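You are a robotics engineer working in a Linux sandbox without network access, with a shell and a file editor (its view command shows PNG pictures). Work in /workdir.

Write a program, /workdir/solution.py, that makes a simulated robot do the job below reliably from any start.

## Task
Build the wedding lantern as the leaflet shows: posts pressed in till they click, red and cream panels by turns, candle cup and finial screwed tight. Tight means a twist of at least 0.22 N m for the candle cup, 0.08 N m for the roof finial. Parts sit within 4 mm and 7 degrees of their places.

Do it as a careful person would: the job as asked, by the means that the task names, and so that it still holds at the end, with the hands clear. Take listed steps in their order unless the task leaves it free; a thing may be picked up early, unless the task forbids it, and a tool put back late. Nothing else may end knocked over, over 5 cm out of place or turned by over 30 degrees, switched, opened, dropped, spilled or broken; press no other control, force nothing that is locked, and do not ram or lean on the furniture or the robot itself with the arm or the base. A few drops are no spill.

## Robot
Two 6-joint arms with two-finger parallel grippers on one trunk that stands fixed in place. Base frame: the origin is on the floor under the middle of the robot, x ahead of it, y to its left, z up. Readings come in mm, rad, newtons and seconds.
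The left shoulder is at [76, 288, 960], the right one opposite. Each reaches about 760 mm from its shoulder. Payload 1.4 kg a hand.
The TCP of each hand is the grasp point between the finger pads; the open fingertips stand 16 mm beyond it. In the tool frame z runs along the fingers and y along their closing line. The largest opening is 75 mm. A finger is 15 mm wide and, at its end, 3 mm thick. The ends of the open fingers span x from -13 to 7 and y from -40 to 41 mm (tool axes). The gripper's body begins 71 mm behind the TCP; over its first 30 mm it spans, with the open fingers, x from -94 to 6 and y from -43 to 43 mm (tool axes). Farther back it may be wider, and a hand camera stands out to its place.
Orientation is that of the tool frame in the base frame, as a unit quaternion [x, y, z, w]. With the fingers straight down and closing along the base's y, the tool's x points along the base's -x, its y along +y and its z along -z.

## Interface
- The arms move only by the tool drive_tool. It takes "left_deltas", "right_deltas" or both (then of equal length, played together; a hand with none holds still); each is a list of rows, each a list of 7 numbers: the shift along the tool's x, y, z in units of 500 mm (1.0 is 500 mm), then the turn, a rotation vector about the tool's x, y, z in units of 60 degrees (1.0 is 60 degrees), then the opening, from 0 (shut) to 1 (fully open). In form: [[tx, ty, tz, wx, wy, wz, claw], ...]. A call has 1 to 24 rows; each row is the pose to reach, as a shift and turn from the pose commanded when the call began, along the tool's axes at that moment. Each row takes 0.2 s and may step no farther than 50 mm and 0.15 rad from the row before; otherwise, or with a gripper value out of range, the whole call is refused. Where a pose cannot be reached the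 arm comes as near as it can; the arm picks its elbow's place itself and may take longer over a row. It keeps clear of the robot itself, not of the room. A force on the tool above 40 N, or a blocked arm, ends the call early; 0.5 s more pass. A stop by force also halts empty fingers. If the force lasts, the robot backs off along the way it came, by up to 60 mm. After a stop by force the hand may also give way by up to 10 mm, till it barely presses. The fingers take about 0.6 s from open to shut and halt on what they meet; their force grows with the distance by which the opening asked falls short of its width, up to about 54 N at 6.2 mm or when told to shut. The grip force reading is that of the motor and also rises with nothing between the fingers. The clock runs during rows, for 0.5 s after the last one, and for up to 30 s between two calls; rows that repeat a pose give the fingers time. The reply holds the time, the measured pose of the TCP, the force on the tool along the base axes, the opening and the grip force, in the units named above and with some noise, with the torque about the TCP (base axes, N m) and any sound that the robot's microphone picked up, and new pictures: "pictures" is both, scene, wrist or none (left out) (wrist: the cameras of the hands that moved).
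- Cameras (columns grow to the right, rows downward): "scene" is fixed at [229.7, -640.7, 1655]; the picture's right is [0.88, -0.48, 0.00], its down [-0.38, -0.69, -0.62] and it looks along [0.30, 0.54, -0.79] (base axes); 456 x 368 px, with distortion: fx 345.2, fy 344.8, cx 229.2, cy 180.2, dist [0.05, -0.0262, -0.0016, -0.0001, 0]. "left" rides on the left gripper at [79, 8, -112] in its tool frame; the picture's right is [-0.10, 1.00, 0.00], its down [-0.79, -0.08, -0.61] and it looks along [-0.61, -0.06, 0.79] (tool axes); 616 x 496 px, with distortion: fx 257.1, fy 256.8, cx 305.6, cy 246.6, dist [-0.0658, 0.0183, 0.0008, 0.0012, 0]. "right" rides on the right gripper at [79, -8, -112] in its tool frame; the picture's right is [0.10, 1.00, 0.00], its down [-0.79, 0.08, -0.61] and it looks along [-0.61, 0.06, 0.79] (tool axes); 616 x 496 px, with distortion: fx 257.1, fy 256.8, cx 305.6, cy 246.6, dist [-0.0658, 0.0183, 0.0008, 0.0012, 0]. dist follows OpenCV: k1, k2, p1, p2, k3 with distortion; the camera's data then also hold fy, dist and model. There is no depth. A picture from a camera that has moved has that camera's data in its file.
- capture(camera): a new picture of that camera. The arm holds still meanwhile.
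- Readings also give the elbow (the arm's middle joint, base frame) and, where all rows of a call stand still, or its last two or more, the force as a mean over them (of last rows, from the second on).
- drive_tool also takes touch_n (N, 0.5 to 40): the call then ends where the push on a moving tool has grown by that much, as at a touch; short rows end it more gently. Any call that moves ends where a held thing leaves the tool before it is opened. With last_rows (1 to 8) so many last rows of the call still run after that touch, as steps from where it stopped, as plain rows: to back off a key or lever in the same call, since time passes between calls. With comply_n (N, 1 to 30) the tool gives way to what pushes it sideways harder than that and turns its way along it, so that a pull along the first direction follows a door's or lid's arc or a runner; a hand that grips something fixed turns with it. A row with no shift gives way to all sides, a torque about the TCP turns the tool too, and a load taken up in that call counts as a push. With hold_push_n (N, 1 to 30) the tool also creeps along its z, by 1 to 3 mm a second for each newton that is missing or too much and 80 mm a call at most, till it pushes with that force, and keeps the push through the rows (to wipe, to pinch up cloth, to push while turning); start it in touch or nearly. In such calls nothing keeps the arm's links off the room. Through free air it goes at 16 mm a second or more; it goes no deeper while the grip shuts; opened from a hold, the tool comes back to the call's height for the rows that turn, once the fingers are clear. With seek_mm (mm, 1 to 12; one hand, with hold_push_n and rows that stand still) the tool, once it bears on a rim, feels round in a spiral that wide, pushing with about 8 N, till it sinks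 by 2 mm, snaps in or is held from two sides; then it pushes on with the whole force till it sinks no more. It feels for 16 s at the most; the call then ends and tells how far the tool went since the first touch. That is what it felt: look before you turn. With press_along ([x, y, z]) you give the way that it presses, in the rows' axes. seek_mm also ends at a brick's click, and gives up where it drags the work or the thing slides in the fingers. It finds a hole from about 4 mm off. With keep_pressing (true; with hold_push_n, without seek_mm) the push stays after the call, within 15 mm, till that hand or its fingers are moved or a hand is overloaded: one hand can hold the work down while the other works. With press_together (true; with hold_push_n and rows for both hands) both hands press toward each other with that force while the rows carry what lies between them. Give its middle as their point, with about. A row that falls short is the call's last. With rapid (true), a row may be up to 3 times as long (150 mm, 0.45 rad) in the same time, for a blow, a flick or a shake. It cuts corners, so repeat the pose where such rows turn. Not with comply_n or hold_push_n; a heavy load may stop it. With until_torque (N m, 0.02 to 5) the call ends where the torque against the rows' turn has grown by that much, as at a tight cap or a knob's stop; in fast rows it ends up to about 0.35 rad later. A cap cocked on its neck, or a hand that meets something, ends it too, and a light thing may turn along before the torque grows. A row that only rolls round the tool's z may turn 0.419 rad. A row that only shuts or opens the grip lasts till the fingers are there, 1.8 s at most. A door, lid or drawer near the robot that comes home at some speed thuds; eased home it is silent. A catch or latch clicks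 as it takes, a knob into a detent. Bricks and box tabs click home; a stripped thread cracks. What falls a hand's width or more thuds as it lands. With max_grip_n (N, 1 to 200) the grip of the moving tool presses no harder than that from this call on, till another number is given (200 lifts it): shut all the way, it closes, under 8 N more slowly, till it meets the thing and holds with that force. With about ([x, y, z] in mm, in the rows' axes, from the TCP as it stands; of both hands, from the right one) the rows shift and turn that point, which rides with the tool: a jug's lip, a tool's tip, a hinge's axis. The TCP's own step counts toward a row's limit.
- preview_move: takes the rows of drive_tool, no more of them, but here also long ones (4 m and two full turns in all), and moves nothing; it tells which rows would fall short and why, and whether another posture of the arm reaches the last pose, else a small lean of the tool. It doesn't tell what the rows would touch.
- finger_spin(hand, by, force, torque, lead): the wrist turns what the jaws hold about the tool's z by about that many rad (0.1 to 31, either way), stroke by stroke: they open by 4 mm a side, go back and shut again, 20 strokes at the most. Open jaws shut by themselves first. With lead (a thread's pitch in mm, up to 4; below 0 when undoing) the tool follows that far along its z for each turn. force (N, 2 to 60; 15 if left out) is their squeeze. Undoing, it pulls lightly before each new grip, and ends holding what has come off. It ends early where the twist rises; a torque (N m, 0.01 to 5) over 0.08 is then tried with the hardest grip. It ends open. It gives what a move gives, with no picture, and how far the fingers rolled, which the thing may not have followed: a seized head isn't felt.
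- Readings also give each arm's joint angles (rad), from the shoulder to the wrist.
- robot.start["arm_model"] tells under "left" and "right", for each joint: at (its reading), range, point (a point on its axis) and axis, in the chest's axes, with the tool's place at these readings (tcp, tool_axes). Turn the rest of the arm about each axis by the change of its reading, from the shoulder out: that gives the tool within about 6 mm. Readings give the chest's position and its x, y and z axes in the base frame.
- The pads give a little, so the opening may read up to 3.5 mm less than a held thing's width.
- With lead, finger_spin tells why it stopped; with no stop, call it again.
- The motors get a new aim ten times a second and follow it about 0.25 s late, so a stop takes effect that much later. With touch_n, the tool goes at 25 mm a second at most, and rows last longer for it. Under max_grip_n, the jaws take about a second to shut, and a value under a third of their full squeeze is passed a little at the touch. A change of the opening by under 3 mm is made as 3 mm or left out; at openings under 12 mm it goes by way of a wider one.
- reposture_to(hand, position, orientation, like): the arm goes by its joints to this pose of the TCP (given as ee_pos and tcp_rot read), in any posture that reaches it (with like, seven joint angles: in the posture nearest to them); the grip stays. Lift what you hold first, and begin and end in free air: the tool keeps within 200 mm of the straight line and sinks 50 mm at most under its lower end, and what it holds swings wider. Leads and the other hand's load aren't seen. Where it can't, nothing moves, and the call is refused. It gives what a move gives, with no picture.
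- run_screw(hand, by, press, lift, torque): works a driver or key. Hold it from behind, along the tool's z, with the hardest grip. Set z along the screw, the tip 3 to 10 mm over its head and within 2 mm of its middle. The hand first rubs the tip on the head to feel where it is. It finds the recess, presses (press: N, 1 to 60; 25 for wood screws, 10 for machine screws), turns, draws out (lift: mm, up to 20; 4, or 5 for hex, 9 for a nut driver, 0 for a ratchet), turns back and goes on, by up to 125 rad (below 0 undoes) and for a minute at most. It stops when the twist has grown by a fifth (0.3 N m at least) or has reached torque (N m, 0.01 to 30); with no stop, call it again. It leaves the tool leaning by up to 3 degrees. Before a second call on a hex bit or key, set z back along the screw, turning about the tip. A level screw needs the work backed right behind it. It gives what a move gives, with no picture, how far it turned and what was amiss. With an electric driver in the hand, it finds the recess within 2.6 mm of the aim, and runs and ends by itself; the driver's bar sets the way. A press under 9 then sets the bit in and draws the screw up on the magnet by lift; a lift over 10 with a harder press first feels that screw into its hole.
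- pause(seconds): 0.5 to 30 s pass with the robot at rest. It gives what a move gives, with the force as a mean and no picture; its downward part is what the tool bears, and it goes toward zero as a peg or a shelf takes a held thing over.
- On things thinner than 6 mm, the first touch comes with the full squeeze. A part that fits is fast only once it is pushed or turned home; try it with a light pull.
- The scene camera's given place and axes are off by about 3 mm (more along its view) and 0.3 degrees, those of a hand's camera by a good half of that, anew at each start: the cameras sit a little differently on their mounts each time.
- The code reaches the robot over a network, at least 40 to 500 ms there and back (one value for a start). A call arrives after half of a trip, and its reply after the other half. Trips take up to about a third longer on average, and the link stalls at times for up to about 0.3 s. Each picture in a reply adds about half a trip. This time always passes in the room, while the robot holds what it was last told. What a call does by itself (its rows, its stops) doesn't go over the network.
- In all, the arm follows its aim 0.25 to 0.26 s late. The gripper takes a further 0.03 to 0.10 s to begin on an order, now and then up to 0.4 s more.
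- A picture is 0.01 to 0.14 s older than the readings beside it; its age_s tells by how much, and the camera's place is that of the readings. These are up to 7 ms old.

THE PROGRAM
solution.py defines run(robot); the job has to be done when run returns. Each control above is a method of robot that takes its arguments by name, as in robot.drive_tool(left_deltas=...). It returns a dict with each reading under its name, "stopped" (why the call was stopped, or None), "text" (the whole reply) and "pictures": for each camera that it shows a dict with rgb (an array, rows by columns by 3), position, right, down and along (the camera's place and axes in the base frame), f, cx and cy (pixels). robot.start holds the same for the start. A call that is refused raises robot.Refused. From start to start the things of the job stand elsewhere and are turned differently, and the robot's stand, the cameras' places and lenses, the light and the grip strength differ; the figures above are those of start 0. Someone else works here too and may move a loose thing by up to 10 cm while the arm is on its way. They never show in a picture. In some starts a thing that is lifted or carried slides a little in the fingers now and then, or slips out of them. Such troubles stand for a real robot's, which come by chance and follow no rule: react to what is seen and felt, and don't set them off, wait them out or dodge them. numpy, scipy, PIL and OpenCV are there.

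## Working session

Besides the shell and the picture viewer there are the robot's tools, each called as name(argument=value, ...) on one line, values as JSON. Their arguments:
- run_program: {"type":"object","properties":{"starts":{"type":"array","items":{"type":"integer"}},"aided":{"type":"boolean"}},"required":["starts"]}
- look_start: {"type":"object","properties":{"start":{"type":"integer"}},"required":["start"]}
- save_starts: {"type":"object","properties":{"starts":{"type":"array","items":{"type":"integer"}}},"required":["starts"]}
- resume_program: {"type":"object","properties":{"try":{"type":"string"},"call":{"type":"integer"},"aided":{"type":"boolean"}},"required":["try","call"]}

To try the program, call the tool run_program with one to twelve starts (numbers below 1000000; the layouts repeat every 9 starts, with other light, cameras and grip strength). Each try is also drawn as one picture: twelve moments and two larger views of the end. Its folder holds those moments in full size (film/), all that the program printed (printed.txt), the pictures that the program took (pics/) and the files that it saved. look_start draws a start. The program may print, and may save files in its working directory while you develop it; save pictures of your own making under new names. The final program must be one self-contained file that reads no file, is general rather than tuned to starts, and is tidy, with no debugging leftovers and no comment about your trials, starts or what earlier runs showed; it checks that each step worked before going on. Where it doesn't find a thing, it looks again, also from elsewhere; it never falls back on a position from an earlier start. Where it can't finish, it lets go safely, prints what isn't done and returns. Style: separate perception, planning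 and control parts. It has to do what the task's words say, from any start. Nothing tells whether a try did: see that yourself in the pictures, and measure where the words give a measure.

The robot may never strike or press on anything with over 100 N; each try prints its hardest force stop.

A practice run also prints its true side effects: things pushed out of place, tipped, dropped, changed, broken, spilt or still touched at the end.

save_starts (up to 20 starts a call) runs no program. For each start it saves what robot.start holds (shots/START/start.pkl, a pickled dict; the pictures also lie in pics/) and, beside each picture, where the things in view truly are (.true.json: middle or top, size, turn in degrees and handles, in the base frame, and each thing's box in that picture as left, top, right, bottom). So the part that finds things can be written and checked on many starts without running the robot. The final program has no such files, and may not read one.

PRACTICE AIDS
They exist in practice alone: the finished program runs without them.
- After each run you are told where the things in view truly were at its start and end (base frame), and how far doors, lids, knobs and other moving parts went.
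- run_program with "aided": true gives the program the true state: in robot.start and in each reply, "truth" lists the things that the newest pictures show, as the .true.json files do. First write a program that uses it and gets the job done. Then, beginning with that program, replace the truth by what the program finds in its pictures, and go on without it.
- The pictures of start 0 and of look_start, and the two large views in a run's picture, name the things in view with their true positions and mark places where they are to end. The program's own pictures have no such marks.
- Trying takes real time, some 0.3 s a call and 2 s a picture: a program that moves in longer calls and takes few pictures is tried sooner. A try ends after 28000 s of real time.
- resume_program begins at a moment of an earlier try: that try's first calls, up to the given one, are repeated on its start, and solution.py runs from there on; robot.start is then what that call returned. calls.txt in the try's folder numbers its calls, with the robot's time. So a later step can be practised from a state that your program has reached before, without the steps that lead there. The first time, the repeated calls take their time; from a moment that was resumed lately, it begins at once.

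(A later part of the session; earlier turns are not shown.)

```bash
cd /workdir; cat src/a_geometry.py src/b_shapes.py
```

```text
"""Builds the wedding lantern: deck, candle cup, candle, posts, panels, crown, roof and finial.

The readings of the arms are off by degrees, so one Kalman filter holds the errors of the
arms and cameras together with the poses of all parts, and every picture refines it by fitting
the parts' edges. Units are mm, rad and N. Poses are 4 x 4 matrices; twists are (turn, shift).
"""
import collections
import contextlib
import dataclasses
import functools
import itertools
import math

import cv2
import numpy as np
from scipy.linalg import block_diag
from scipy.sparse.csgraph import dijkstra
from scipy.spatial import ConvexHull
from scipy.spatial.transform import Rotation

# ======================================================================================
# Geometry
# ======================================================================================

DEG = np.pi / 180
X, Y, Z = np.eye(3)


def turn(vector):
    """The rotation matrix of a rotation vector."""
    return cv2.Rodrigues(np.asarray(vector, float))[0]


def turn_vector(matrix):
    return Rotation.from_matrix(matrix[:3, :3]).as_rotvec()


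def pose(rotation=np.eye(3), place=(0, 0, 0)):
    result = np.eye(4)
    result[:3, :3], result[:3, 3] = rotation, place
    return result


def level(x=0.0, y=0.0, z=0.0, yaw=0.0):
    """An upright pose."""
    return pose(turn(Z * yaw), (x, y, z))


def shifted(start, shift):
    return pose(start[:3, :3], start[:3, 3] + shift)


def inverse(transform):
    back = transform[:3, :3].T
    return pose(back, -back @ transform[:3, 3])


def apply(transform, points):
    return np.asarray(points, float) @ transform[:3, :3].T + transform[:3, 3]


def adjoint(transform):
    """Carries a twist from the axes of a pose to those of its parent."""
    rotation = transform[:3, :3]
    result = np.zeros((6, 6))
    result[:3, :3] = result[3:, 3:] = rotation
    result[3:, :3] = np.cross(transform[:3, 3], rotation.T).T
    return result


def between(first, second, share):
    """The pose at a share of the straight way from one pose to another."""
    rotation = turn(turn_vector(first)) @ turn(turn_vector(inverse(first) @ second) * share)
    return pose(rotation, first[:3, 3] + (second - first)[:3, 3] * share)


def unit(vectors):
    return vectors / np.maximum(np.linalg.norm(vectors, axis=-1, keepdims=True), 1e-12)


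def wrap(angle, period=2 * np.pi):
    return (angle + period / 2) % period - period / 2


def yaw_of(transform):
    return np.arctan2(transform[1, 0], transform[0, 0])


def tilt_of(transform):
    return np.arccos(np.clip(transform[2, 2], -1, 1))


def ring(radius, z, count=20):
    angles = np.arange(count) * 2 * np.pi / count
    return np.c_[radius * np.cos(angles), radius * np.sin(angles), np.full(count, float(z))]


def box(xs, ys, zs):
    return np.array(list(itertools.product(xs, ys, zs)), float)


# ======================================================================================
# Arm kinematics
# ======================================================================================

SIDES = ("left", "right")
SHOULDER = {"left": np.array([60.0, 300, 960]), "right": np.array([60.0, -300, 960])}
MIRROR = {"left": -1, "right": 1}
JOINT_LOW = np.array([-2.583, -1.536, 0.45, -1.536, 0.035, -2.059])
JOINT_HIGH = np.array([3.019, 2.059, 3.054, 1.536, 3.107, 2.059])
SHOULDER_STEP, UPPER_ARM, FOREARM, WRIST_STEP = 20.0, 264.0, (245.0, 60.0), 74.0
TCP_FROM_WRIST = np.array([44.0, 0, 166.3])
TOOL_IN_FLANGE = turn(Y * np.pi / 2)
PAD = np.array([0.0, 0, 9])                             # the point of the pads that is put on a thing
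FULL_OPENING = 75.0
STIFFNESS = np.array([250, 250, 250, 10, 10, 10.0])     # of the joints, N m per rad


def joint_frames(side, angles):
    """The frames of the six joints and of the tool, and the joints' axes."""
    mirror = MIRROR[side]
    chain = ((SHOULDER[side], Z * mirror, 0), (X * SHOULDER_STEP, Y, 0),
             (Z * UPPER_ARM, Y, np.pi / 2), ((FOREARM[0], 0, FOREARM[1]), Y, 0),
             (X * WRIST_STEP, -Z * mirror, np.pi / 2), ((0, 0, 0), X * mirror, 0))
    frame, frames, axes = np.eye(4), [], []
    for (step, axis, zero), angle in zip(chain, angles):
        frame = frame @ pose(turn(axis * (angle - zero)), step)
        frames.append(frame)
        axes.append(frame[:3, :3] @ axis)
    frames.append(frame @ pose(TOOL_IN_FLANGE, TOOL_IN_FLANGE @ TCP_FROM_WRIST))
    return np.array(frames), np.array(axes)


def tool_pose(side, angles):
    return joint_frames(side, angles)[0][-1]


def joint_angles(side, tool):
    """The elbow-up joint angles for a tool pose, or None where it is too far away."""
    mirror = MIRROR[side]
    wrist = apply(tool, -TCP_FROM_WRIST) - SHOULDER[side]
    azimuth = np.arctan2(wrist[1], wrist[0])
    flange = turn(-Z * azimuth) @ tool[:3, :3] @ TOOL_IN_FLANGE.T
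    dip = np.arctan2(-flange[2, 0], flange[0, 0])
    swing = np.arcsin(np.clip(flange[1, 0], -1, 1))
    rest = (turn(Y * dip) @ turn(Z * swing)).T @ flange
    out = np.hypot(wrist[0], wrist[1]) - SHOULDER_STEP - WRIST_STEP * np.cos(dip)
    up = wrist[2] + WRIST_STEP * np.sin(dip)
    forearm = np.hypot(*FOREARM)
    cosine = (out ** 2 + up ** 2 - UPPER_ARM ** 2 - forearm ** 2) / (2 * UPPER_ARM * forearm)
    if abs(cosine) > 1:
        return None
    bend = np.arccos(cosine)
    lean = np.arctan2(out, up) - np.arctan2(forearm * np.sin(bend), UPPER_ARM + forearm * cosine)
    elbow = bend + np.arctan2(FOREARM[1], FOREARM[0])
    return np.array([mirror * azimuth, lean, elbow, dip - lean - elbow + np.pi / 2,
                     np.pi / 2 - mirror * swing, mirror * np.arctan2(rest[2, 1], rest[1, 1])])


def joint_margin(angles):
    """How far the nearest joint is from its limit."""
    if angles is None:
        return -1.0
    return min((angles - JOINT_LOW).min(), (JOINT_HIGH - angles).min())


def pushing(side, tool, force, point):
    """The command that makes the soft joints push with a force at a point while the tool stays put."""
    angles = joint_angles(side, tool)
    if angles is None:
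        return tool
    frames, axes = joint_frames(side, angles)
    torques = (np.cross(point - frames[:6, :3, 3], force) * axes).sum(1) / 1000
    return tool_pose(side, np.clip(angles + torques / STIFFNESS, JOINT_LOW, JOINT_HIGH))


def hand_pose(place, heading, pitch):
    """A tool pose with a level closing line and the fingers pitched from down toward a heading."""
    return pose(turn(Z * heading) @ turn(Y * (np.pi - pitch)), place)


def bearing(side, place):
    """The direction from a shoulder to a place."""
    return np.arctan2(place[1] - SHOULDER[side][1], place[0] - SHOULDER[side][0])


# ======================================================================================
# Shapes of the parts and of the robot
# ======================================================================================

TABLE_Z = 740.0
FOOT_TOP, STUD_TOP = 30.0, 71.0
DECK_TOP, HUB_TOP, HOLE_RING, SLOT_RING = 18.0, 33.0, 58.0, 50.23
CUP_TOP, CUP_FLOOR = 29.0, 15.0
POST_FOOT, POST_SHOULDER, POST_TOP = 12.0, 116.5, 128.0
PANEL_TOP, SLOT_DEPTH = 116.0, 13.0
CROWN_SEAT, CROWN_TOP = 123.5, 16.0
ROOF_SEAT, ROOF_HUB_TOP, ROOF_STUD_TOP = 7.5, 55.5, 64.0
RACK_TOP = 26.0


class Shape:
    """What a thing looks like (edges, outlines of cones, coloured spots) and the room it takes."""

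    def __init__(self, period=0.0, thin=np.zeros(3)):
        self.period = period            # the turn after which it looks the same; 0 if round
        self.thin = thin                # the axes along which it is too thin for its size to tell its distance
        self.edges, self.faces, self.cones, self.spots, self.solids = [], [], [], [], []
        self.cloud, self.middle, self.radius = np.zeros((0, 3)), np.zeros(3), 0.0
        self.lie = np.eye(4)            # the pose of the upright shape in this one

    def line(self, start, end, count, dark=False, faint=False):
        """A straight edge. Dark: its left side, seen from above, is the darker. Faint: it may not show."""
        start, end = np.array(start, float), np.array(end, float)
        for share in np.arange(1, count + 1) / (count + 1):
            self.edges.append(np.r_[start + share * (end - start), unit(end - start), dark, faint])
        return self

    def loop(self, corners, count, **kind):
        for start, end in zip(corners, np.roll(corners, -1, 0)):
            self.line(start, end, count, **kind)
        return self

    def sided(self, middle, normal, least, marks):
        """Edges that show only where the cosine between a normal and the way to the eye exceeds a least value."""
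        self.faces.append((middle, normal, least, marks.edges))
        return self

    def face(self, corners, counts):
        """A bright, flat patch in a dark frame; its corners run clockwise as seen from its front."""
        patch = Shape()
        for start, end, count in zip(corners, np.roll(corners, -1, 0), counts):
            patch.line(start, end, count, dark=True)
        return self.sided(corners.mean(0), unit(np.cross(corners[2] - corners[1], corners[1] - corners[0])), 0.2, patch)

    def circle(self, radius, z, count, middle=(0, 0), dark=False, faint=False):
        for x, y, _ in ring(1, 0, count):
            self.edges.append([middle[0] + radius * x, middle[1] + radius * y, z, -y, x, 0, dark, faint])
        return self

    def brink(self, radius, z, count):
        """The top edge of a plain disc, which shows only on its far side."""
        for outward in ring(1, 0, count):
            point, way = outward * radius + Z * z, np.cross(Z, outward)
            self.sided(point, -outward, -0.05, Shape().line(point - way, point + way, 1))
        return self

    def uprights(self, corners, height, count):
        """The upright edges of a plate, which show only from the side."""
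        for corner in corners:
            self.sided(corner, -Z, -0.5, Shape().line(corner, corner + Z * height, count, faint=True))
        return self

    def cone(self, low_radius, low, high_radius, high, count):
        self.cones.append((low_radius, low, high_radius, high, count))
        sides = 12 if max(low_radius, high_radius) < 8 else 24
        return self.solid(np.r_[ring(low_radius, low, sides), ring(high_radius, high, sides)])

    def solid(self, corners):
        """A convex body, kept as its planes and as points along its ridges."""
        corners = np.array(corners, float)
        hull = ConvexHull(corners)
        self.solids.append(np.unique(np.round(hull.equations, 5), axis=0))
        points = [corners]
        for face, (triangle, others) in enumerate(zip(hull.simplices, hull.neighbors)):
            for corner, other in enumerate(others):
                if other > face and hull.equations[face, :3] @ hull.equations[other, :3] < 0.999:
                    start, end = corners[np.delete(triangle, corner)]
                    points.append(np.linspace(start, end, int(np.linalg.norm(end - start) / 8) + 2))
        cloud = np.vstack([self.cloud] + points)
        self.cloud = cloud[np.unique(np.round(cloud / 3), axis=0, return_index=True)[1]]
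        self.middle = (cloud.min(0) + cloud.max(0)) / 2
        self.radius = np.linalg.norm(cloud - self.middle, axis=1).max()
        return self

    def paint(self, colour, points):
        """Spots that show a colour from wherever the thing is seen."""
        self.spots.append((colour, np.array(points, float).reshape(-1, 3)))
        return self

    def outline(self, eye):
        """Rows of point, direction, dark and faint for the edges as seen from a place."""
        rows = list(self.edges)
        for middle, normal, least, edges in self.faces:
            rows += edges if unit(eye - middle) @ normal > least else []
        for low_radius, low, high_radius, high, count in self.cones:
            slope = (high_radius - low_radius) / (high - low)
            cosine = (low_radius + slope * (eye[2] - low)) / max(np.hypot(eye[0], eye[1]), 1e-6)
            for sign in (-1, 1) if abs(cosine) < 1 else ():
                angle = np.arctan2(eye[1], eye[0]) + sign * np.arccos(cosine)
                outward = np.array([np.cos(angle), np.sin(angle), 0])
                start, end = outward * low_radius + Z * low, outward * high_radius + Z * high
                rows += Shape().line(start, end, count).edges
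        return np.array(rows)

    def hides(self, eye, points, grown, spare):
        """Which points lie behind this shape, grown a little, by more than a spare distance."""
        lengths = np.linalg.norm(points - eye, axis=1)
        rays = (points - eye) / lengths[:, None]
        hidden = np.zeros(len(points), bool)
        near = np.linalg.norm(np.cross(rays, self.middle - eye), axis=1) < self.radius + grown
        for planes in self.solids if near.any() else ():
            slopes = rays[near] @ planes[:, :3].T
            cuts = (grown - planes[:, :3] @ eye - planes[:, 3]) / np.where(slopes, slopes, 1e-9)
            enters = np.where(slopes < 0, cuts, 0).max(1)
            leaves = np.where(slopes >= 0, cuts, np.inf).min(1)
            hidden[near] |= (enters < leaves) & (enters < lengths[near] - spare)
        return hidden

    def distance(self, points, limit):
        """The least distance of the points from this shape, up to a limit; below 0 inside it."""
        points = points[np.linalg.norm(points - self.middle, axis=1) < self.radius + limit]
        if not len(points):
            return limit
        return min([limit] + [(points @ planes[:, :3].T + planes[:, 3]).max(1).min()
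                              for planes in self.solids])


class Tipped(Shape):
    """A round shape as it lies on the table when its top has tipped toward x by an angle in degrees."""

    def __init__(self, upright, tilt):
        super().__init__(2 * np.pi * (tilt < 180))
        self.upright, self.lie = upright, pose(turn(Y * tilt * DEG)) @ level(*-upright.middle)
        self.lie[2, 3] -= apply(self.lie, upright.cloud)[:, 2].min()
        self.cloud, self.middle, self.radius = apply(self.lie, upright.cloud), apply(self.lie, upright.middle), upright.radius
        self.solids = [planes @ inverse(self.lie) for planes in upright.solids]
        self.spots = [(colour, points if colour == "table" else apply(self.lie, points)) for colour, points in upright.spots]

    def outline(self, eye):
        rows = self.upright.outline(apply(inverse(self.lie), eye))
        return np.c_[apply(self.lie, rows[:, :3]), rows[:, 3:6] @ self.lie[:3, :3].T, rows[:, 6:]]


def foot_shape():
    shape = Shape().brink(68, 5, 48).circle(68, 0, 48)
    shape.solid(np.r_[ring(67.8, 0, 48), ring(67.8, 5, 48), ring(28, 12, 48)]).cone(28, 12, 23, 21, 0)
    shape.brink(34, FOOT_TOP, 32).circle(34, 26, 32, faint=True).cone(23, 21, 34, 26, 0).cone(34, 26, 34, FOOT_TOP, 0)
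    shape.cone(3.9, FOOT_TOP, 3.9, STUD_TOP, 8).circle(3.9, STUD_TOP, 8).circle(3.9, FOOT_TOP, 8)
    shape.paint("grey", ring(60, 5, 12)).paint("grey", ring(22, FOOT_TOP, 6))
    return shape.paint("brass", [Z * 45, Z * 60]).paint("table", ring(84, 0, 12))


def deck_shape():
    shape = Shape(np.pi / 3).loop(ring(74, DECK_TOP, 6), 10).loop(ring(74, 0.3, 6), 8)
    shape.uprights(ring(74, 0, 6), DECK_TOP, 5).solid(np.r_[ring(74, 0, 6), ring(74, DECK_TOP, 6)])
    for index, hole in enumerate(ring(HOLE_RING, 0, 6)):
        slot = apply(slot_pose(index), box((-2.8, 2.8), (-20.5, 20.5), [SLOT_DEPTH]))
        marks = Shape().line(slot[2], slot[3], 6, dark=True).line(slot[1], slot[0], 6, dark=True)
        shape.sided(hole + Z * DECK_TOP, Z, 0.2, marks.circle(4.4, DECK_TOP, 8, hole, dark=True))
    shape.circle(16.2, HUB_TOP, 24).circle(16.2, DECK_TOP, 24).circle(4.4, HUB_TOP, 8, dark=True)
    shape.cone(16.2, DECK_TOP, 16.2, HUB_TOP, 3)
    shape.paint("dark wood", ring(58, DECK_TOP, 12)).paint("dark wood", ring(38, DECK_TOP, 6))
    return shape.paint("brass", ring(10, HUB_TOP, 6)).paint("table", ring(92, 0, 12))


def hole_pose(index):
    """Where a post sits in the deck."""
    return level(yaw=index * np.pi / 3) @ level(HOLE_RING, 0, DECK_TOP - POST_FOOT + 0.5)


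def slot_pose(index):
    """Where a panel sits in the deck; its x points outward."""
    return level(yaw=(index + 0.5) * np.pi / 3) @ level(SLOT_RING, 0, DECK_TOP - SLOT_DEPTH)


def cup_shape():
    shape = Shape().circle(20, CUP_TOP, 32).circle(16.2, CUP_TOP, 32, faint=True).circle(19, 11, 32, faint=True)
    shape.cone(19.8, 17, 19.9, CUP_TOP, 4).cone(19, 11, 19.8, 17, 1).circle(12, 0, 20).cone(12, 0, 12, 11, 2)
    shape.circle(4.2, 0, 10).paint("brass", ring(18, CUP_TOP, 10)).paint("brass", Z * 18)
    return shape.paint("table", ring(36, 14, 8))


def candle_shape():
    shape = Shape().circle(15.5, 0, 24).circle(15.2, 38.2, 24).cone(15.5, 0, 15.5, 38, 6)
    shape.cone(1.8, 38, 3.8, 45, 1).cone(3.8, 45, 0.5, 56, 3)
    shape.paint("white", np.r_[ring(9, 10, 4), ring(9, 24, 4)])
    return shape.paint("table", ring(40, 15, 8))


def finial_shape():
    shape = Shape().circle(12, 0, 24).circle(12, 15, 24, faint=True).cone(12, 0, 12, 15, 5)
    shape.cone(12, 15, 4, 20, 0).cone(4, 20, 7, 26, 0).cone(7, 26, 5.4, 29.5, 1).cone(5.4, 29.5, 0.5, 34.6, 2)
    shape.circle(3.3, 0, 8).paint("brass", ring(7, 9, 6)).paint("brass", Z * 22)
    return shape.paint("table", ring(24, 6, 8))


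def post_shape():
    shape = Shape(thin=X + Y).cone(2, 0, 3.9, 4, 2).cone(3.9, 4, 3.9, POST_FOOT, 3).circle(2, 0.2, 12)
    shape.cone(6.4, POST_FOOT, 6.4, 25, 3).cone(6.3, 25, 6.4, 46, 3).cone(6.45, 46, 6.45, POST_SHOULDER, 10)
    shape.circle(6.4, POST_FOOT - 0.3, 16).circle(6.4, 27.4, 12, faint=True).circle(6.45, POST_SHOULDER, 12)
    shape.cone(3.4, POST_SHOULDER, 3.4, 122.5, 1).cone(3.4, 122.5, 1.1, POST_TOP, 2).circle(1.1, POST_TOP, 6)
    return shape.paint("dark wood", np.outer(np.linspace(25, 105, 6), Z))


def panel_shape(colour):
    corners = box((-2.5, 2.5), (-20, 20), (0, PANEL_TOP))
    shape = Shape(np.pi, thin=X).solid(corners).loop(corners[[1, 5, 7, 3]], 5).loop(corners[[0, 4, 6, 2]], 5)
    for low in (0, 2, 4, 6):
        shape.line(corners[low], corners[low + 1], 12)
    for yaw in (0, np.pi):
        shape.face(apply(level(yaw=yaw), box([2.5], (-17, 17), (18.55, 110.6))[[0, 1, 3, 2]]), (18, 8, 18, 8))
    return shape.paint(colour, box([0], (-10, 10), (35, 55, 80, 100)))


def crown_shape():
    outer, inner = ring(74, 0, 6), ring(46.3, 0, 6)
    shape = Shape(np.pi / 3).loop(outer, 8).loop(outer + Z * CROWN_TOP, 10)
    shape.loop(inner, 5).loop(inner + Z * CROWN_TOP, 8).uprights(outer, CROWN_TOP, 4)
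    for index, hole in enumerate(ring(HOLE_RING, 0, 6)):
        shape.circle(4.3, CROWN_TOP, 8, hole, dark=True)
        wall = np.r_[outer[[index - 1, index]], inner[[index - 1, index]]]
        shape.solid(np.r_[wall, wall + Z * CROWN_TOP])
    shape.paint("dark wood", ring(56, 12, 12)).paint("table", ring(14, 8, 5))
    return shape.paint("table", ring(92, 0, 12))


def roof_shape():
    rim, eaves, waist, neck = ring(84, 9, 6), ring(84, 12.5, 6), ring(46, 22, 6), ring(15, 40, 6)
    shape = Shape(np.pi / 3).loop(eaves, 10).solid(np.r_[rim, eaves, waist]).solid(np.r_[waist, neck])
    shape.circle(12.8, ROOF_HUB_TOP, 20).circle(12.8, 40, 20).cone(12.8, 40, 12.8, ROOF_HUB_TOP, 4)
    shape.cone(3, ROOF_HUB_TOP, 3, ROOF_STUD_TOP, 2).circle(3, ROOF_STUD_TOP, 8)
    shape.solid(np.r_[ring(44, 0, 6), ring(44, 9, 6)])
    shape.paint("red", ring(62, 17, 13)).paint("red", ring(38, 26, 7))
    return shape.paint("brass", ring(5, 50, 3)).paint("table", ring(98, 4, 12))


def rack_shape():
    corners = box((-155, 155), (-60, 60), (0, RACK_TOP))
    shape = Shape(2 * np.pi).solid(corners).loop(corners[[1, 5, 7, 3]], 14).loop(corners[[0, 4, 6, 2]], 10)
    for low in (0, 2, 4, 6):
        shape.line(corners[low], corners[low + 1], 2)
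    shape.paint("light wood", box(np.linspace(-148, 148, 9), (-53, 10, 54), [RACK_TOP]))
    shape.paint("table", box(np.linspace(-140, 140, 5), (-85, 85), [10]))
    shape.paint("table", box((-180, 180), (-40, 0, 40), [10]))
    for index in range(6):
        shape.paint("dark wood", apply(post_in_rack(index), [Z * 90]))
        shape.paint("red" if index < 3 else "white", apply(panel_in_rack(index), [Z * 95]))
    return shape


def post_in_rack(index):
    return level(54 * index - 135, 44, RACK_TOP - POST_FOOT)


def panel_in_rack(index):
    return level(54 * index - 135, -27, 5)


@functools.cache
def gripper_shape(width):
    """The fingers at an opening, the gripper's body and its camera, in the tool frame."""
    shape = Shape()
    finger = np.array([[5, 0, 16], [-5, 0, 16], [5, 3, 16], [-5, 3, 16], [-20, 0, 0], [8, 8, -5],
                       [7, 0, -66], [7, 23, -60], [-42, 0, -42], [-42, 12, -42]], float)
    root = box((-44, 7), (0, 22), (-78, -60))
    for sign in (-1, 1):
        for part in (finger, root):
            shape.solid((part + Y * width / 2) * [1, sign, 1])
    shape.solid(box((-94, 6), (-44, 44), (-101, -71)))
    return shape.solid(np.r_[ring(34, -101, 12), ring(34, -190, 12)] - X * TCP_FROM_WRIST[0])


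CAMERA_SHAPE = Shape().solid(box((68, 108), (-28, 28), (-142, -106))).solid(box((-10, 80), (-14, 14), (-160, -130)))
LINK_SHAPES = {1: Shape().solid(box((-42, 42), (-42, 42), (-40, UPPER_ARM + 40))),
               2: Shape().solid(box((-40, FOREARM[0] + 35), (-40, 40), (-10, FOREARM[1] + 40))),
               3: Shape().solid(box((-35, WRIST_STEP + 38), (-45, 45), (-45, 75)))}
```

```bash
cd /workdir; cat src/c_belief.py src/f_control.py
```

```text
# ======================================================================================
# Perception: what is believed about the robot and the parts
# ======================================================================================

def spread(tilt, yaw, across, up):
    """Standard deviations of a twist; the angles are given in degrees."""
    return np.array([tilt * DEG, tilt * DEG, yaw * DEG, across, across, up])


class Belief:
    """The joint covariance of all frames."""

    def __init__(self):
        self.frames, self.covariance = [], np.zeros((0, 0))

    def add(self, frame, deviations):
        self.frames.append(frame)
        start = len(self.covariance)
        self.covariance = block_diag(self.covariance, np.diag(np.square(deviations)))
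        return np.arange(start, len(self.covariance))

    def shift(self, step):
        for frame in self.frames:
            frame.shift(step[frame.slots])

    def means(self):
        return [frame.mean.copy() for frame in self.frames]

    def restore(self, means):
        for frame, mean in zip(self.frames, means):
            frame.mean = mean.copy()

    @contextlib.contextmanager
    def on_trial(self):
        """Whatever is learnt inside this block is forgotten after it."""
        means, covariance = self.means(), self.covariance.copy()
        yield
        self.restore(means)
        self.covariance = covariance

    def gain(self, jacobian, information, noise):
        """The Kalman gain for a measurement given by its information, blurred by a noise."""
        cross = self.covariance @ jacobian.T
        return cross @ np.linalg.inv(np.eye(len(noise)) + information @ (jacobian @ cross + noise))

    def sharpen(self, jacobian, information, noise):
        change = self.gain(jacobian, information, noise) @ information @ jacobian @ self.covariance
        self.covariance -= (change + change.T) / 2

    def measure(self, jacobian, residual, deviations):
        """Takes in a direct measurement."""
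        information, noise = np.diag(1 / np.square(deviations)), np.zeros((len(residual),) * 2)
        self.shift(self.gain(jacobian, information, noise) @ information @ residual)
        self.sharpen(jacobian, information, noise)


class Frame:
    """A frame with an uncertain pose in its parent, or in the room where it has none."""

    def __init__(self, belief, parent, mean, deviations):
        self.belief, self.parent, self.mean = belief, parent, mean
        self.slots = belief.add(self, deviations)

    @property
    def pose(self):
        return self.parent.pose @ self.mean if self.parent else self.mean

    @property
    def place(self):
        return self.pose[:3, 3]

    def parent_twist(self):
        return self.parent.twist() if self.parent else np.zeros((6, len(self.belief.covariance)))

    def twist(self):
        """How this frame moves in the room with each of the belief's unknowns."""
        result = self.parent_twist()
        result[:, self.slots] += adjoint(self.pose)
        return result

    def twist_against(self, other):
        """How this frame moves against another one, in its own axes."""
        return adjoint(inverse(self.pose)) @ (self.twist() - other.twist())

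    def shift(self, step):
        self.mean = self.mean @ pose(turn(step[:3]), step[3:])

    def rides_on(self, other):
        return self is other or (self.parent is not None and self.parent.rides_on(other))

    def loosen(self, deviations, about=np.eye(4)):
        """Allows for an unseen small motion, given in the axes of a pose in this frame."""
        root = adjoint(about) * deviations
        self.belief.covariance[np.ix_(self.slots, self.slots)] += root @ root.T

    def put(self, parent, mean, deviations):
        """Forgets the old pose."""
        self.parent, self.mean = parent, mean
        self.belief.covariance[self.slots] = self.belief.covariance[:, self.slots] = 0
        self.loosen(deviations)

    def attach(self, parent):
        """Lets the frame ride on another parent from now on, without moving it."""
        where, before = self.pose, self.twist()
        self.parent, self.mean = parent, inverse(parent.pose) @ where if parent else where
        change = np.eye(len(self.belief.covariance))
        change[self.slots] = adjoint(inverse(where)) @ (before - self.parent_twist())
        self.belief.covariance = change @ self.belief.covariance @ change.T


class Arm(Frame):
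    """The true tool frame of an arm.

    Its unknowns are the joints' offsets, their sag under gravity, a part of the joints' error
    that changes as they move, shifts at the shoulder and at the tool, and the play of the first
    joint: half its width, and where in it the arm now lies.
    """

    OFFSET, SAG, DRIFT, BASE, TIP = slice(0, 6), slice(6, 12), slice(12, 18), slice(18, 21), slice(21, 24)
    PLAY, SLACK = 24, 25
    STRETCHED = 50 * DEG                    # with a straighter elbow the readings are less to be trusted
    DRIFT_SIZE = np.array([0.08, 0.15, 0.2, 0.3, 0.25, 0.25]) * DEG

    def __init__(self, belief, trunk, side):
        deviations = np.r_[np.array([1, 2, 2, 3, 2, 2]) * DEG, np.array([0, 1, 1, 1, 0.5, 0.5]) * DEG,
                           self.DRIFT_SIZE, [2.0] * 3, [1.0] * 3, 0.04 * DEG, 0.15 * DEG]
        super().__init__(belief, trunk, np.r_[np.zeros(24), 0.19 * DEG, 0], deviations)
        self.side, self.reading, self.angles, self.width = side, None, None, FULL_OPENING
        self.motor = None                   # the last angle of the first joint's motor
        self.cached = None, None

    def read(self, reply):
        side = self.side
        self.reading = pose(Rotation.from_quat(reply[f"{side}_tcp_rot"]).as_matrix(), reply[f"{side}_ee_pos"])
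        angles = joint_angles(side, self.reading)
        rough = np.delete(reply[f"{side}_joint angles"], 2)
        if angles is None or np.abs(angles - rough).max() > 0.02:
            angles = rough
        if self.angles is not None:
            travel = np.abs(angles - self.angles)
            self.drift(np.exp(-travel / 0.6 - travel.max() / 3), min(travel.max() * 10, 0.08))
            self.take_up_play(angles[0])
            stretch = min(angles[2], self.STRETCHED) - min(self.angles[2], self.STRETCHED)
            slots = self.slots[self.BASE]
            self.belief.covariance[slots, slots] += (np.array([0.35, 0.35, 0.2]) * stretch / DEG) ** 2
        self.angles, self.motor, self.width = angles, angles[0], reply[f"{side}_width"]
        self.cached = None, None

    def take_up_play(self, motor):
        """Follows the first joint's motor, which drags the arm along only at the ends of the play.

        After a long step the arm coasts on, to anywhere in the play.
        """
        step, self.motor = motor - self.motor, motor
        play, slack, covariance = self.slots[self.PLAY], self.slots[self.SLACK], self.belief.covariance
        self.mean[self.SLACK] -= step
        if abs(step) > DEG:
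            self.mean[self.SLACK] = covariance[slack] = covariance[:, slack] = 0
            covariance[slack, slack] = self.mean[self.PLAY] ** 2
        elif abs(self.mean[self.SLACK]) > abs(self.mean[self.PLAY]) + 0.05 * DEG:
            sign = np.sign(self.mean[self.SLACK])
            self.mean[self.SLACK] = sign * self.mean[self.PLAY]
            covariance[slack] = sign * covariance[play]
            covariance[:, slack] = sign * covariance[:, play]
        covariance[slack, slack] += min(abs(step), 0.05 * DEG) ** 2

    def drift(self, kept, jitter):
        slots, covariance = self.slots[self.DRIFT], self.belief.covariance
        self.mean[self.DRIFT] *= kept
        covariance[slots] *= kept[:, None]
        covariance[:, slots] *= kept
        covariance[slots, slots] += (1 - kept ** 2 + jitter) * self.DRIFT_SIZE ** 2

    def allow_for_contact(self):
        """An arm that bears on something bends more than its motors tell."""
        slots = self.slots[self.DRIFT]
        self.belief.covariance[slots, slots] += (3 * self.DRIFT_SIZE) ** 2

    def shift(self, step):
        self.mean = self.mean + step

    def gravity(self, angles):
        """The hand's weight as a torque on each joint, in units of a 300 mm lever."""
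        frames, axes = joint_frames(self.side, angles)
        levers = apply(frames[-1], (-44, 0, -110)) - frames[:6, :3, 3]
        return (np.cross(levers, -Z) * axes).sum(1) / 300

    def joint_error(self, angles):
        error = self.mean[self.OFFSET] + self.mean[self.SAG] * self.gravity(angles) + self.mean[self.DRIFT]
        error[0] += self.mean[self.SLACK]
        return error

    def chain(self, angles):
        """The true frames and axes of the joints, on the trunk, at these readings."""
        frames, axes = joint_frames(self.side, angles + self.joint_error(angles))
        frames[:, :3, 3] += self.mean[self.BASE]
        frames[-1] = frames[-1] @ level(*self.mean[self.TIP])
        return frames, axes

    def present_chain(self):
        if self.cached[0] != self.mean.tobytes():
            frames, axes = self.chain(self.angles)
            frames[-1] = frames[-1] @ inverse(tool_pose(self.side, self.angles)) @ self.reading
            self.cached = self.mean.tobytes(), (frames, axes, self.gravity(self.angles))
        return self.cached[1]

    @property
    def pose(self):
        return self.parent.pose @ self.present_chain()[0][-1]

    def reach(self, places):
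        """How far places lie from the shoulder, as seen from above."""
        shoulder = apply(self.parent.pose, SHOULDER[self.side] + self.mean[self.BASE])
        return np.linalg.norm((places - shoulder)[..., :2], axis=-1)

    def twist(self):
        frames, axes, gravity = self.present_chain()
        joints = np.c_[axes, np.cross(frames[:6, :3, 3], axes)].T
        own = np.c_[joints, joints * gravity, joints, np.eye(6)[:, 3:], adjoint(frames[-1])[:, 3:],
                    np.zeros(6), joints[:, 0]]
        result = self.parent.twist()
        result[:, self.slots] += adjoint(self.parent.pose) @ own
        return result

    def angles_for(self, target):
        """The joint readings at which the tool truly has this pose, or None."""
        local = shifted(inverse(self.parent.pose) @ target @ level(*-self.mean[self.TIP]), -self.mean[self.BASE])
        true = joint_angles(self.side, local)
        if true is None:
            return None
        angles = true - self.joint_error(true - self.mean[self.OFFSET])
        step = angles[0] - self.angles[0]
        if abs(step) > 0.03 * DEG:
            angles[0] += self.mean[self.SLACK] + np.sign(step) * abs(self.mean[self.PLAY]) * (abs(step) < DEG)
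        return angles

    def bodies(self, angles=None, width=None):
        """The gripper, its camera and the links as pairs of shape and pose."""
        frames = self.parent.pose @ (self.present_chain() if angles is None else self.chain(angles))[0]
        gripper = gripper_shape(round(self.width if width is None else width))
        links = [(shape, frames[joint]) for joint, shape in LINK_SHAPES.items()]
        return [(gripper, frames[-1]), (CAMERA_SHAPE, frames[-1])] + links


class Thing(Frame):
    """A part of the lantern, or the rack. It counts only once it has been found."""

    def __init__(self, belief, name, shape, tilts):
        super().__init__(belief, None, np.eye(4), np.zeros(6))
        self.name, self.shape, self.found, self.clicked = name, shape, False, False
        self.postures = [shape] + [Tipped(shape, tilt) for tilt in tilts]   # in which it can rest on the table
        self.haunts = {}                    # its poses on the things that it has stood on or is meant for

    @property
    def root(self):
        """The lowest thing of those that this one stands on."""
        return self.parent.root if isinstance(self.parent, Thing) else self

    @property
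    def is_held(self):
        return isinstance(self.parent, Arm)

    @property
    def is_tipped(self):
        return isinstance(self.shape, Tipped)


def camera_pose(picture):
    axes = np.array([picture["right"], picture["down"], picture["along"]], float).T
    return pose(Rotation.from_matrix(axes).as_matrix(), picture["position"])


class World:
    """The arms, the cameras and the parts."""

    def __init__(self, start):
        belief = self.belief = Belief()
        trunk = Frame(belief, None, np.eye(4), spread(0.5, 0.3, 5, 3))
        self.arms = {side: Arm(belief, trunk, side) for side in SIDES}
        self.read(start)
        self.cameras = {"scene": Frame(belief, None, camera_pose(start["pictures"]["scene"]), spread(0.3, 0.3, 3, 5))}
        for side, arm in self.arms.items():
            mount = inverse(arm.reading) @ camera_pose(start["pictures"][side])
            self.cameras[side] = Frame(belief, arm, mount, spread(0.25, 0.25, 1.3, 1.8))
        self.things = []
        self.rack, self.foot = self.add("rack", rack_shape()), self.add("foot", foot_shape())
        self.deck, self.roof = self.add("deck", deck_shape()), self.add("roof", roof_shape())
        self.crown, self.cup = self.add("crown", crown_shape()), self.add("candle cup", cup_shape(), 57.5, 88, 180)
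        self.candle, self.finial = self.add("candle", candle_shape(), 90), self.add("finial", finial_shape(), 90)
        self.loose = list(self.things)
        self.posts = [self.add(f"post {index + 1}", post_shape()) for index in range(6)]
        self.panels = [self.add(f"{name} panel {index + 1}", panel_shape(colour))
                       for name, colour in (("red", "red"), ("cream", "white")) for index in range(3)]
        for index, (post, panel) in enumerate(zip(self.posts, self.panels)):
            post.put(self.rack, post_in_rack(index), spread(0.4, 0, 0.4, 0.2))
            panel.put(self.rack, panel_in_rack(index), spread(0.4, 0.4, 0.4, 0.2))

    def add(self, name, shape, *tilts):
        self.things.append(Thing(self.belief, name, shape, tilts))
        return self.things[-1]

    def read(self, reply):
        for arm in self.arms.values():
            arm.read(reply)

    def known(self):
        return [thing for thing in self.things if thing.found]

    def load_of(self, carrier):
        """The carrier, if it is a part, and all that rides on it."""
        return [thing for thing in self.things if thing.rides_on(carrier)]

    def mark(self, thing, found):
        for rider in self.load_of(thing):
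            rider.found = found

    def lose(self, thing):
        if not thing.is_held:
            thing.haunts[thing.parent] = thing.mean
        thing.attach(None)
        self.mark(thing, False)


def take_hold(arm, thing, grip, rolls):
    """Lets a thing ride on a hand, centred between the pads; held by a round part, it may roll between them."""
    thing.haunts[thing.parent] = thing.mean
    thing.attach(arm)
    thing.loosen(np.array([1.0 * DEG, 1.0 * DEG, 1.0 * DEG, 0.5, 1.5, 0.3]), grip)
    tool, link = inverse(thing.mean @ grip), adjoint(inverse(grip)) @ thing.twist_against(arm)
    held = block_diag([np.cross(Y, grip[2, :3]), grip[2, :3]], Y)       # the lean, turn and shift that the pads set
    arm.belief.measure(held @ link, held @ np.r_[turn_vector(tool), tool[:3, 3]], np.array([0.22 * DEG, 0.1 * DEG, 0.22]))
    thing.loosen(spread(0.3, 5, 0, 0) * rolls)


def allow_for_slip(thing, size=1.0):
    """A held thing can swing and slide between the pads, and one that isn't thin can rock a little."""
    rock = 0.03 if thing.shape.thin.any() else 0.1
    thing.loosen(size * np.array([rock * DEG, 1.0 * DEG, rock * DEG, 0.5, rock / 2, 0.5]), inverse(thing.mean) @ level(*PAD))

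# ======================================================================================
# Control
# ======================================================================================

class Halted(Stuck):
    """The robot ended a move early."""


class Hand:
    """Moves one arm to true poses."""

    def __init__(self, robot, world, side):
        self.robot, self.world, self.side, self.arm = robot, world, side, world.arms[side]
        self.aim = self.arm.reading         # the pose last commanded, in the readings' terms
        self.trim = np.eye(4)               # how far the command has to lie beyond the wanted reading
        self.aim_is_sure = False
        self.opening, self.squeeze = self.arm.width, 200.0
        self.reply = robot.start

    def call(self, control, **arguments):
        self.reply = control(**arguments)
        if "snap" in self.reply["text"] and self.load():
            self.load().clicked = True
        self.world.read(self.reply)
        return self.reply

    def drive(self, aims, openings=None, **options):
        """Plays commanded poses as rows, with the present opening of the fingers or one for each."""
        rows, claws = [], []
        for aim, opening in zip(aims, openings or itertools.repeat(self.opening)):
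            last = rows[-1] if rows else self.aim
            step = inverse(last) @ aim
            count = int(max(np.linalg.norm(step[:3, 3]) / 45, np.linalg.norm(turn_vector(step)) / 0.14)) + 1
            rows += [between(last, aim, (index + 1) / count) for index in range(count)]
            claws += [float(np.clip(opening / FULL_OPENING, 0, 1))] * count
        for first in range(0, len(rows), 24):
            steps = [inverse(self.aim) @ row for row in rows[first:first + 24]]
            deltas = [[*map(float, step[:3, 3] / 500), *map(float, turn_vector(step) / (60 * DEG)), claw]
                      for step, claw in zip(steps, claws[first:])]
            self.call(self.robot.drive_tool, **{f"{self.side}_deltas": deltas}, **options)
            self.aim = rows[first:first + 24][-1]
            if self.reply["stopped"] or "out of reach" in self.reply["text"]:
                self.aim, self.trim, self.aim_is_sure = self.arm.reading, np.eye(4), False
                raise Halted(self.reply["stopped"] or "the arm fell short")

    def regain_aim(self):
        """Commands the present pose outright, since rows only add to a command that a stop has changed."""
        if not self.aim_is_sure:
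            self.aim, self.trim, self.aim_is_sure = self.arm.reading, np.eye(4), True
            self.call(self.robot.reposture_to, hand=self.side, position=self.aim[:3, 3].tolist(),
                      orientation=Rotation.from_matrix(self.aim[:3, :3]).as_quat().tolist(),
                      like=list(self.reply[f"{self.side}_joint angles"]))

    def reading_for(self, target):
        angles = self.arm.angles_for(target)
        if joint_margin(angles) < -0.02:
            raise Stuck("a place is out of reach")
        return tool_pose(self.side, angles)

    def slide(self, target, step=12.0, **options):
        """Goes straight to a true pose."""
        goal = self.reading_for(target) @ self.trim
        way = inverse(self.aim) @ goal
        count = int(max(np.linalg.norm(way[:3, 3]), 250 * np.linalg.norm(turn_vector(way))) / step) + 1
        self.drive([between(self.aim, goal, (index + 1) / count) for index in range(count)], **options)

    def travel(self, target, step=30.0, opening=None):
        """Goes to a true pose round all that is in the way; the fingers change their opening in free air."""
        self.regain_aim()
        room = Room(self.world, self.side)
        if opening is not None and abs(opening - self.opening) > 3:
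            widths = np.linspace(self.opening, opening, 4)
            if any(room.clearance(self.arm.angles, width) < 6 for width in widths):
                for angles in room.via_points([self.arm.pose]):
                    if all(room.clearance(angles, width) > 10 for width in widths):
                        self.follow(room.route(angles, self.arm.width), step)
                        break
            self.set_opening(opening)
        self.follow(room.route(self.arm.angles_for(target), self.arm.width), step)
        self.learn_lag()

    def follow(self, way, step):
        """Plays a list of joint angles, easing in and out of each leg."""
        self.trim, aims = np.eye(4), []
        for start, end in zip(way, way[1:]):
            leg = inverse(tool_pose(self.side, start)) @ tool_pose(self.side, end)
            length = max(np.linalg.norm(leg[:3, 3]), 250 * np.linalg.norm(turn_vector(leg)))
            shares = np.linspace(0, np.pi, int(1.4 * length / step) + 3)[1:]
            aims += [tool_pose(self.side, start + (end - start) * (1 - np.cos(share)) / 2) for share in shares]
        self.drive(aims)

    def leant(self, target, point):
        """The target, leant a little about a point on the tool if that spares the first joint a move."""
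        wrist, pivot = apply(target, -TCP_FROM_WRIST), apply(target, point)
        across = turn(Z * bearing(self.side, wrist)) @ Y
        lever = wrist - pivot
        angle = (apply(self.arm.pose, -TCP_FROM_WRIST) - wrist) @ across / np.linalg.norm(np.cross(lever, across))
        if abs(angle) > 0.9 * DEG:
            return target
        return level(*pivot) @ pose(turn(unit(np.cross(lever, across)) * angle)) @ level(*-pivot) @ target

    def learn_lag(self):
        """Averages how far the tool rests off its command; it hunts round that place."""
        self.trim = between(self.trim, inverse(self.arm.reading) @ self.aim, 0.3)

    def miss(self, target, point):
        """How far the command would have to move a point on the tool to reach a true pose; height counts less."""
        aim = self.reading_for(target) @ self.trim
        turned = np.linalg.norm(turn_vector(inverse(aim) @ self.aim))
        return max(np.linalg.norm((apply(aim, point) - apply(self.aim, point)) * [1, 1, 0.3]), turned / DEG * 0.7)

    def settle(self, target, point=np.zeros(3)):
        """Makes a small, exact move in free air."""
        self.slide(self.leant(target, point), 4)
        self.learn_lag()

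    def press(self, target, force, point):
        """Goes to a true pose while it pushes down at a point of the room with a growing force, and lets up."""
        start, end = self.aim, self.reading_for(target) @ self.trim
        shares = np.linspace(0, 1, int(force / 4) + 3)
        loads = [pushing(self.side, between(start, end, share), -Z * force * share, point) for share in shares]
        try:
            self.drive(loads[1:] + loads[-1:] * 2)
            self.drive([pushing(self.side, end, -Z * force * share, point) for share in shares[-2::-1]])
        except Halted:
            self.drive([end])

    def haul(self, target, force):
        """Slides a thing that the fingers hold to a true pose, pulling and lifting with a force."""
        start = self.arm.pose
        way = (target - start)[:3, 3]
        readings = [self.reading_for(between(start, target, share))
                    for share in np.linspace(0, 1, int(np.linalg.norm(way) / 6) + 4)]
        self.drive([pushing(self.side, reading, force * (unit(way) + Z), reading[:3, 3]) for reading in readings])
        self.drive([between(self.aim, readings[-1], share) for share in (0.5, 1)])
        self.trim = np.eye(4)

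    def sweep(self, targets):
        """Goes through a row of true poses that lie close together."""
        self.drive([self.reading_for(target) @ self.trim for target in targets])

    def stroke(self, targets):
        """Shuts the open fingers, sweeps through true poses, opens them and comes back."""
        aims = [self.aim] + [self.reading_for(target) @ self.trim for target in targets]
        self.drive(aims + aims[-1:] + aims[::-1], [0] * (len(aims) + 1) + [self.opening] * len(aims), max_grip_n=200)

    def wind(self, targets, torque):
        """Turns something clockwise pose by pose, and tells whether it came to resist with a torque."""
        for target in targets:
            self.sweep([target])
            if self.twist() > torque + 0.08:
                return True
        return False

    def twist(self):
        """The torque about the upright with which the hand turns something clockwise."""
        lag = turn_vector(self.arm.reading @ inverse(self.aim))[2]
        return (0.8 * STIFFNESS[5] * lag + self.reply[f"{self.side}_moment"][2]) / 2

    def set_opening(self, opening, squeeze=200.0):
        self.opening, self.squeeze = opening, squeeze
        self.drive([self.aim], max_grip_n=squeeze)
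        return self.arm.width

    def load(self):
        """The thing that the fingers are believed to hold, if any."""
        return next((thing for thing in self.world.things if thing.parent is self.arm), None)

    def force(self):
        return np.array(self.reply[f"{self.side}_wrist_force"])

    def view(self, camera=None):
        """A new picture of this hand's camera or of the scene, with the arm at rest."""
        self.drive([self.aim], pictures="scene" if camera else "wrist")
        return View(self.world, camera or self.side, self.reply["pictures"][camera or self.side])

    def look(self, *first):
        """Which things a new picture shows where they are believed to be."""
        return observe(self.view(), first)
```

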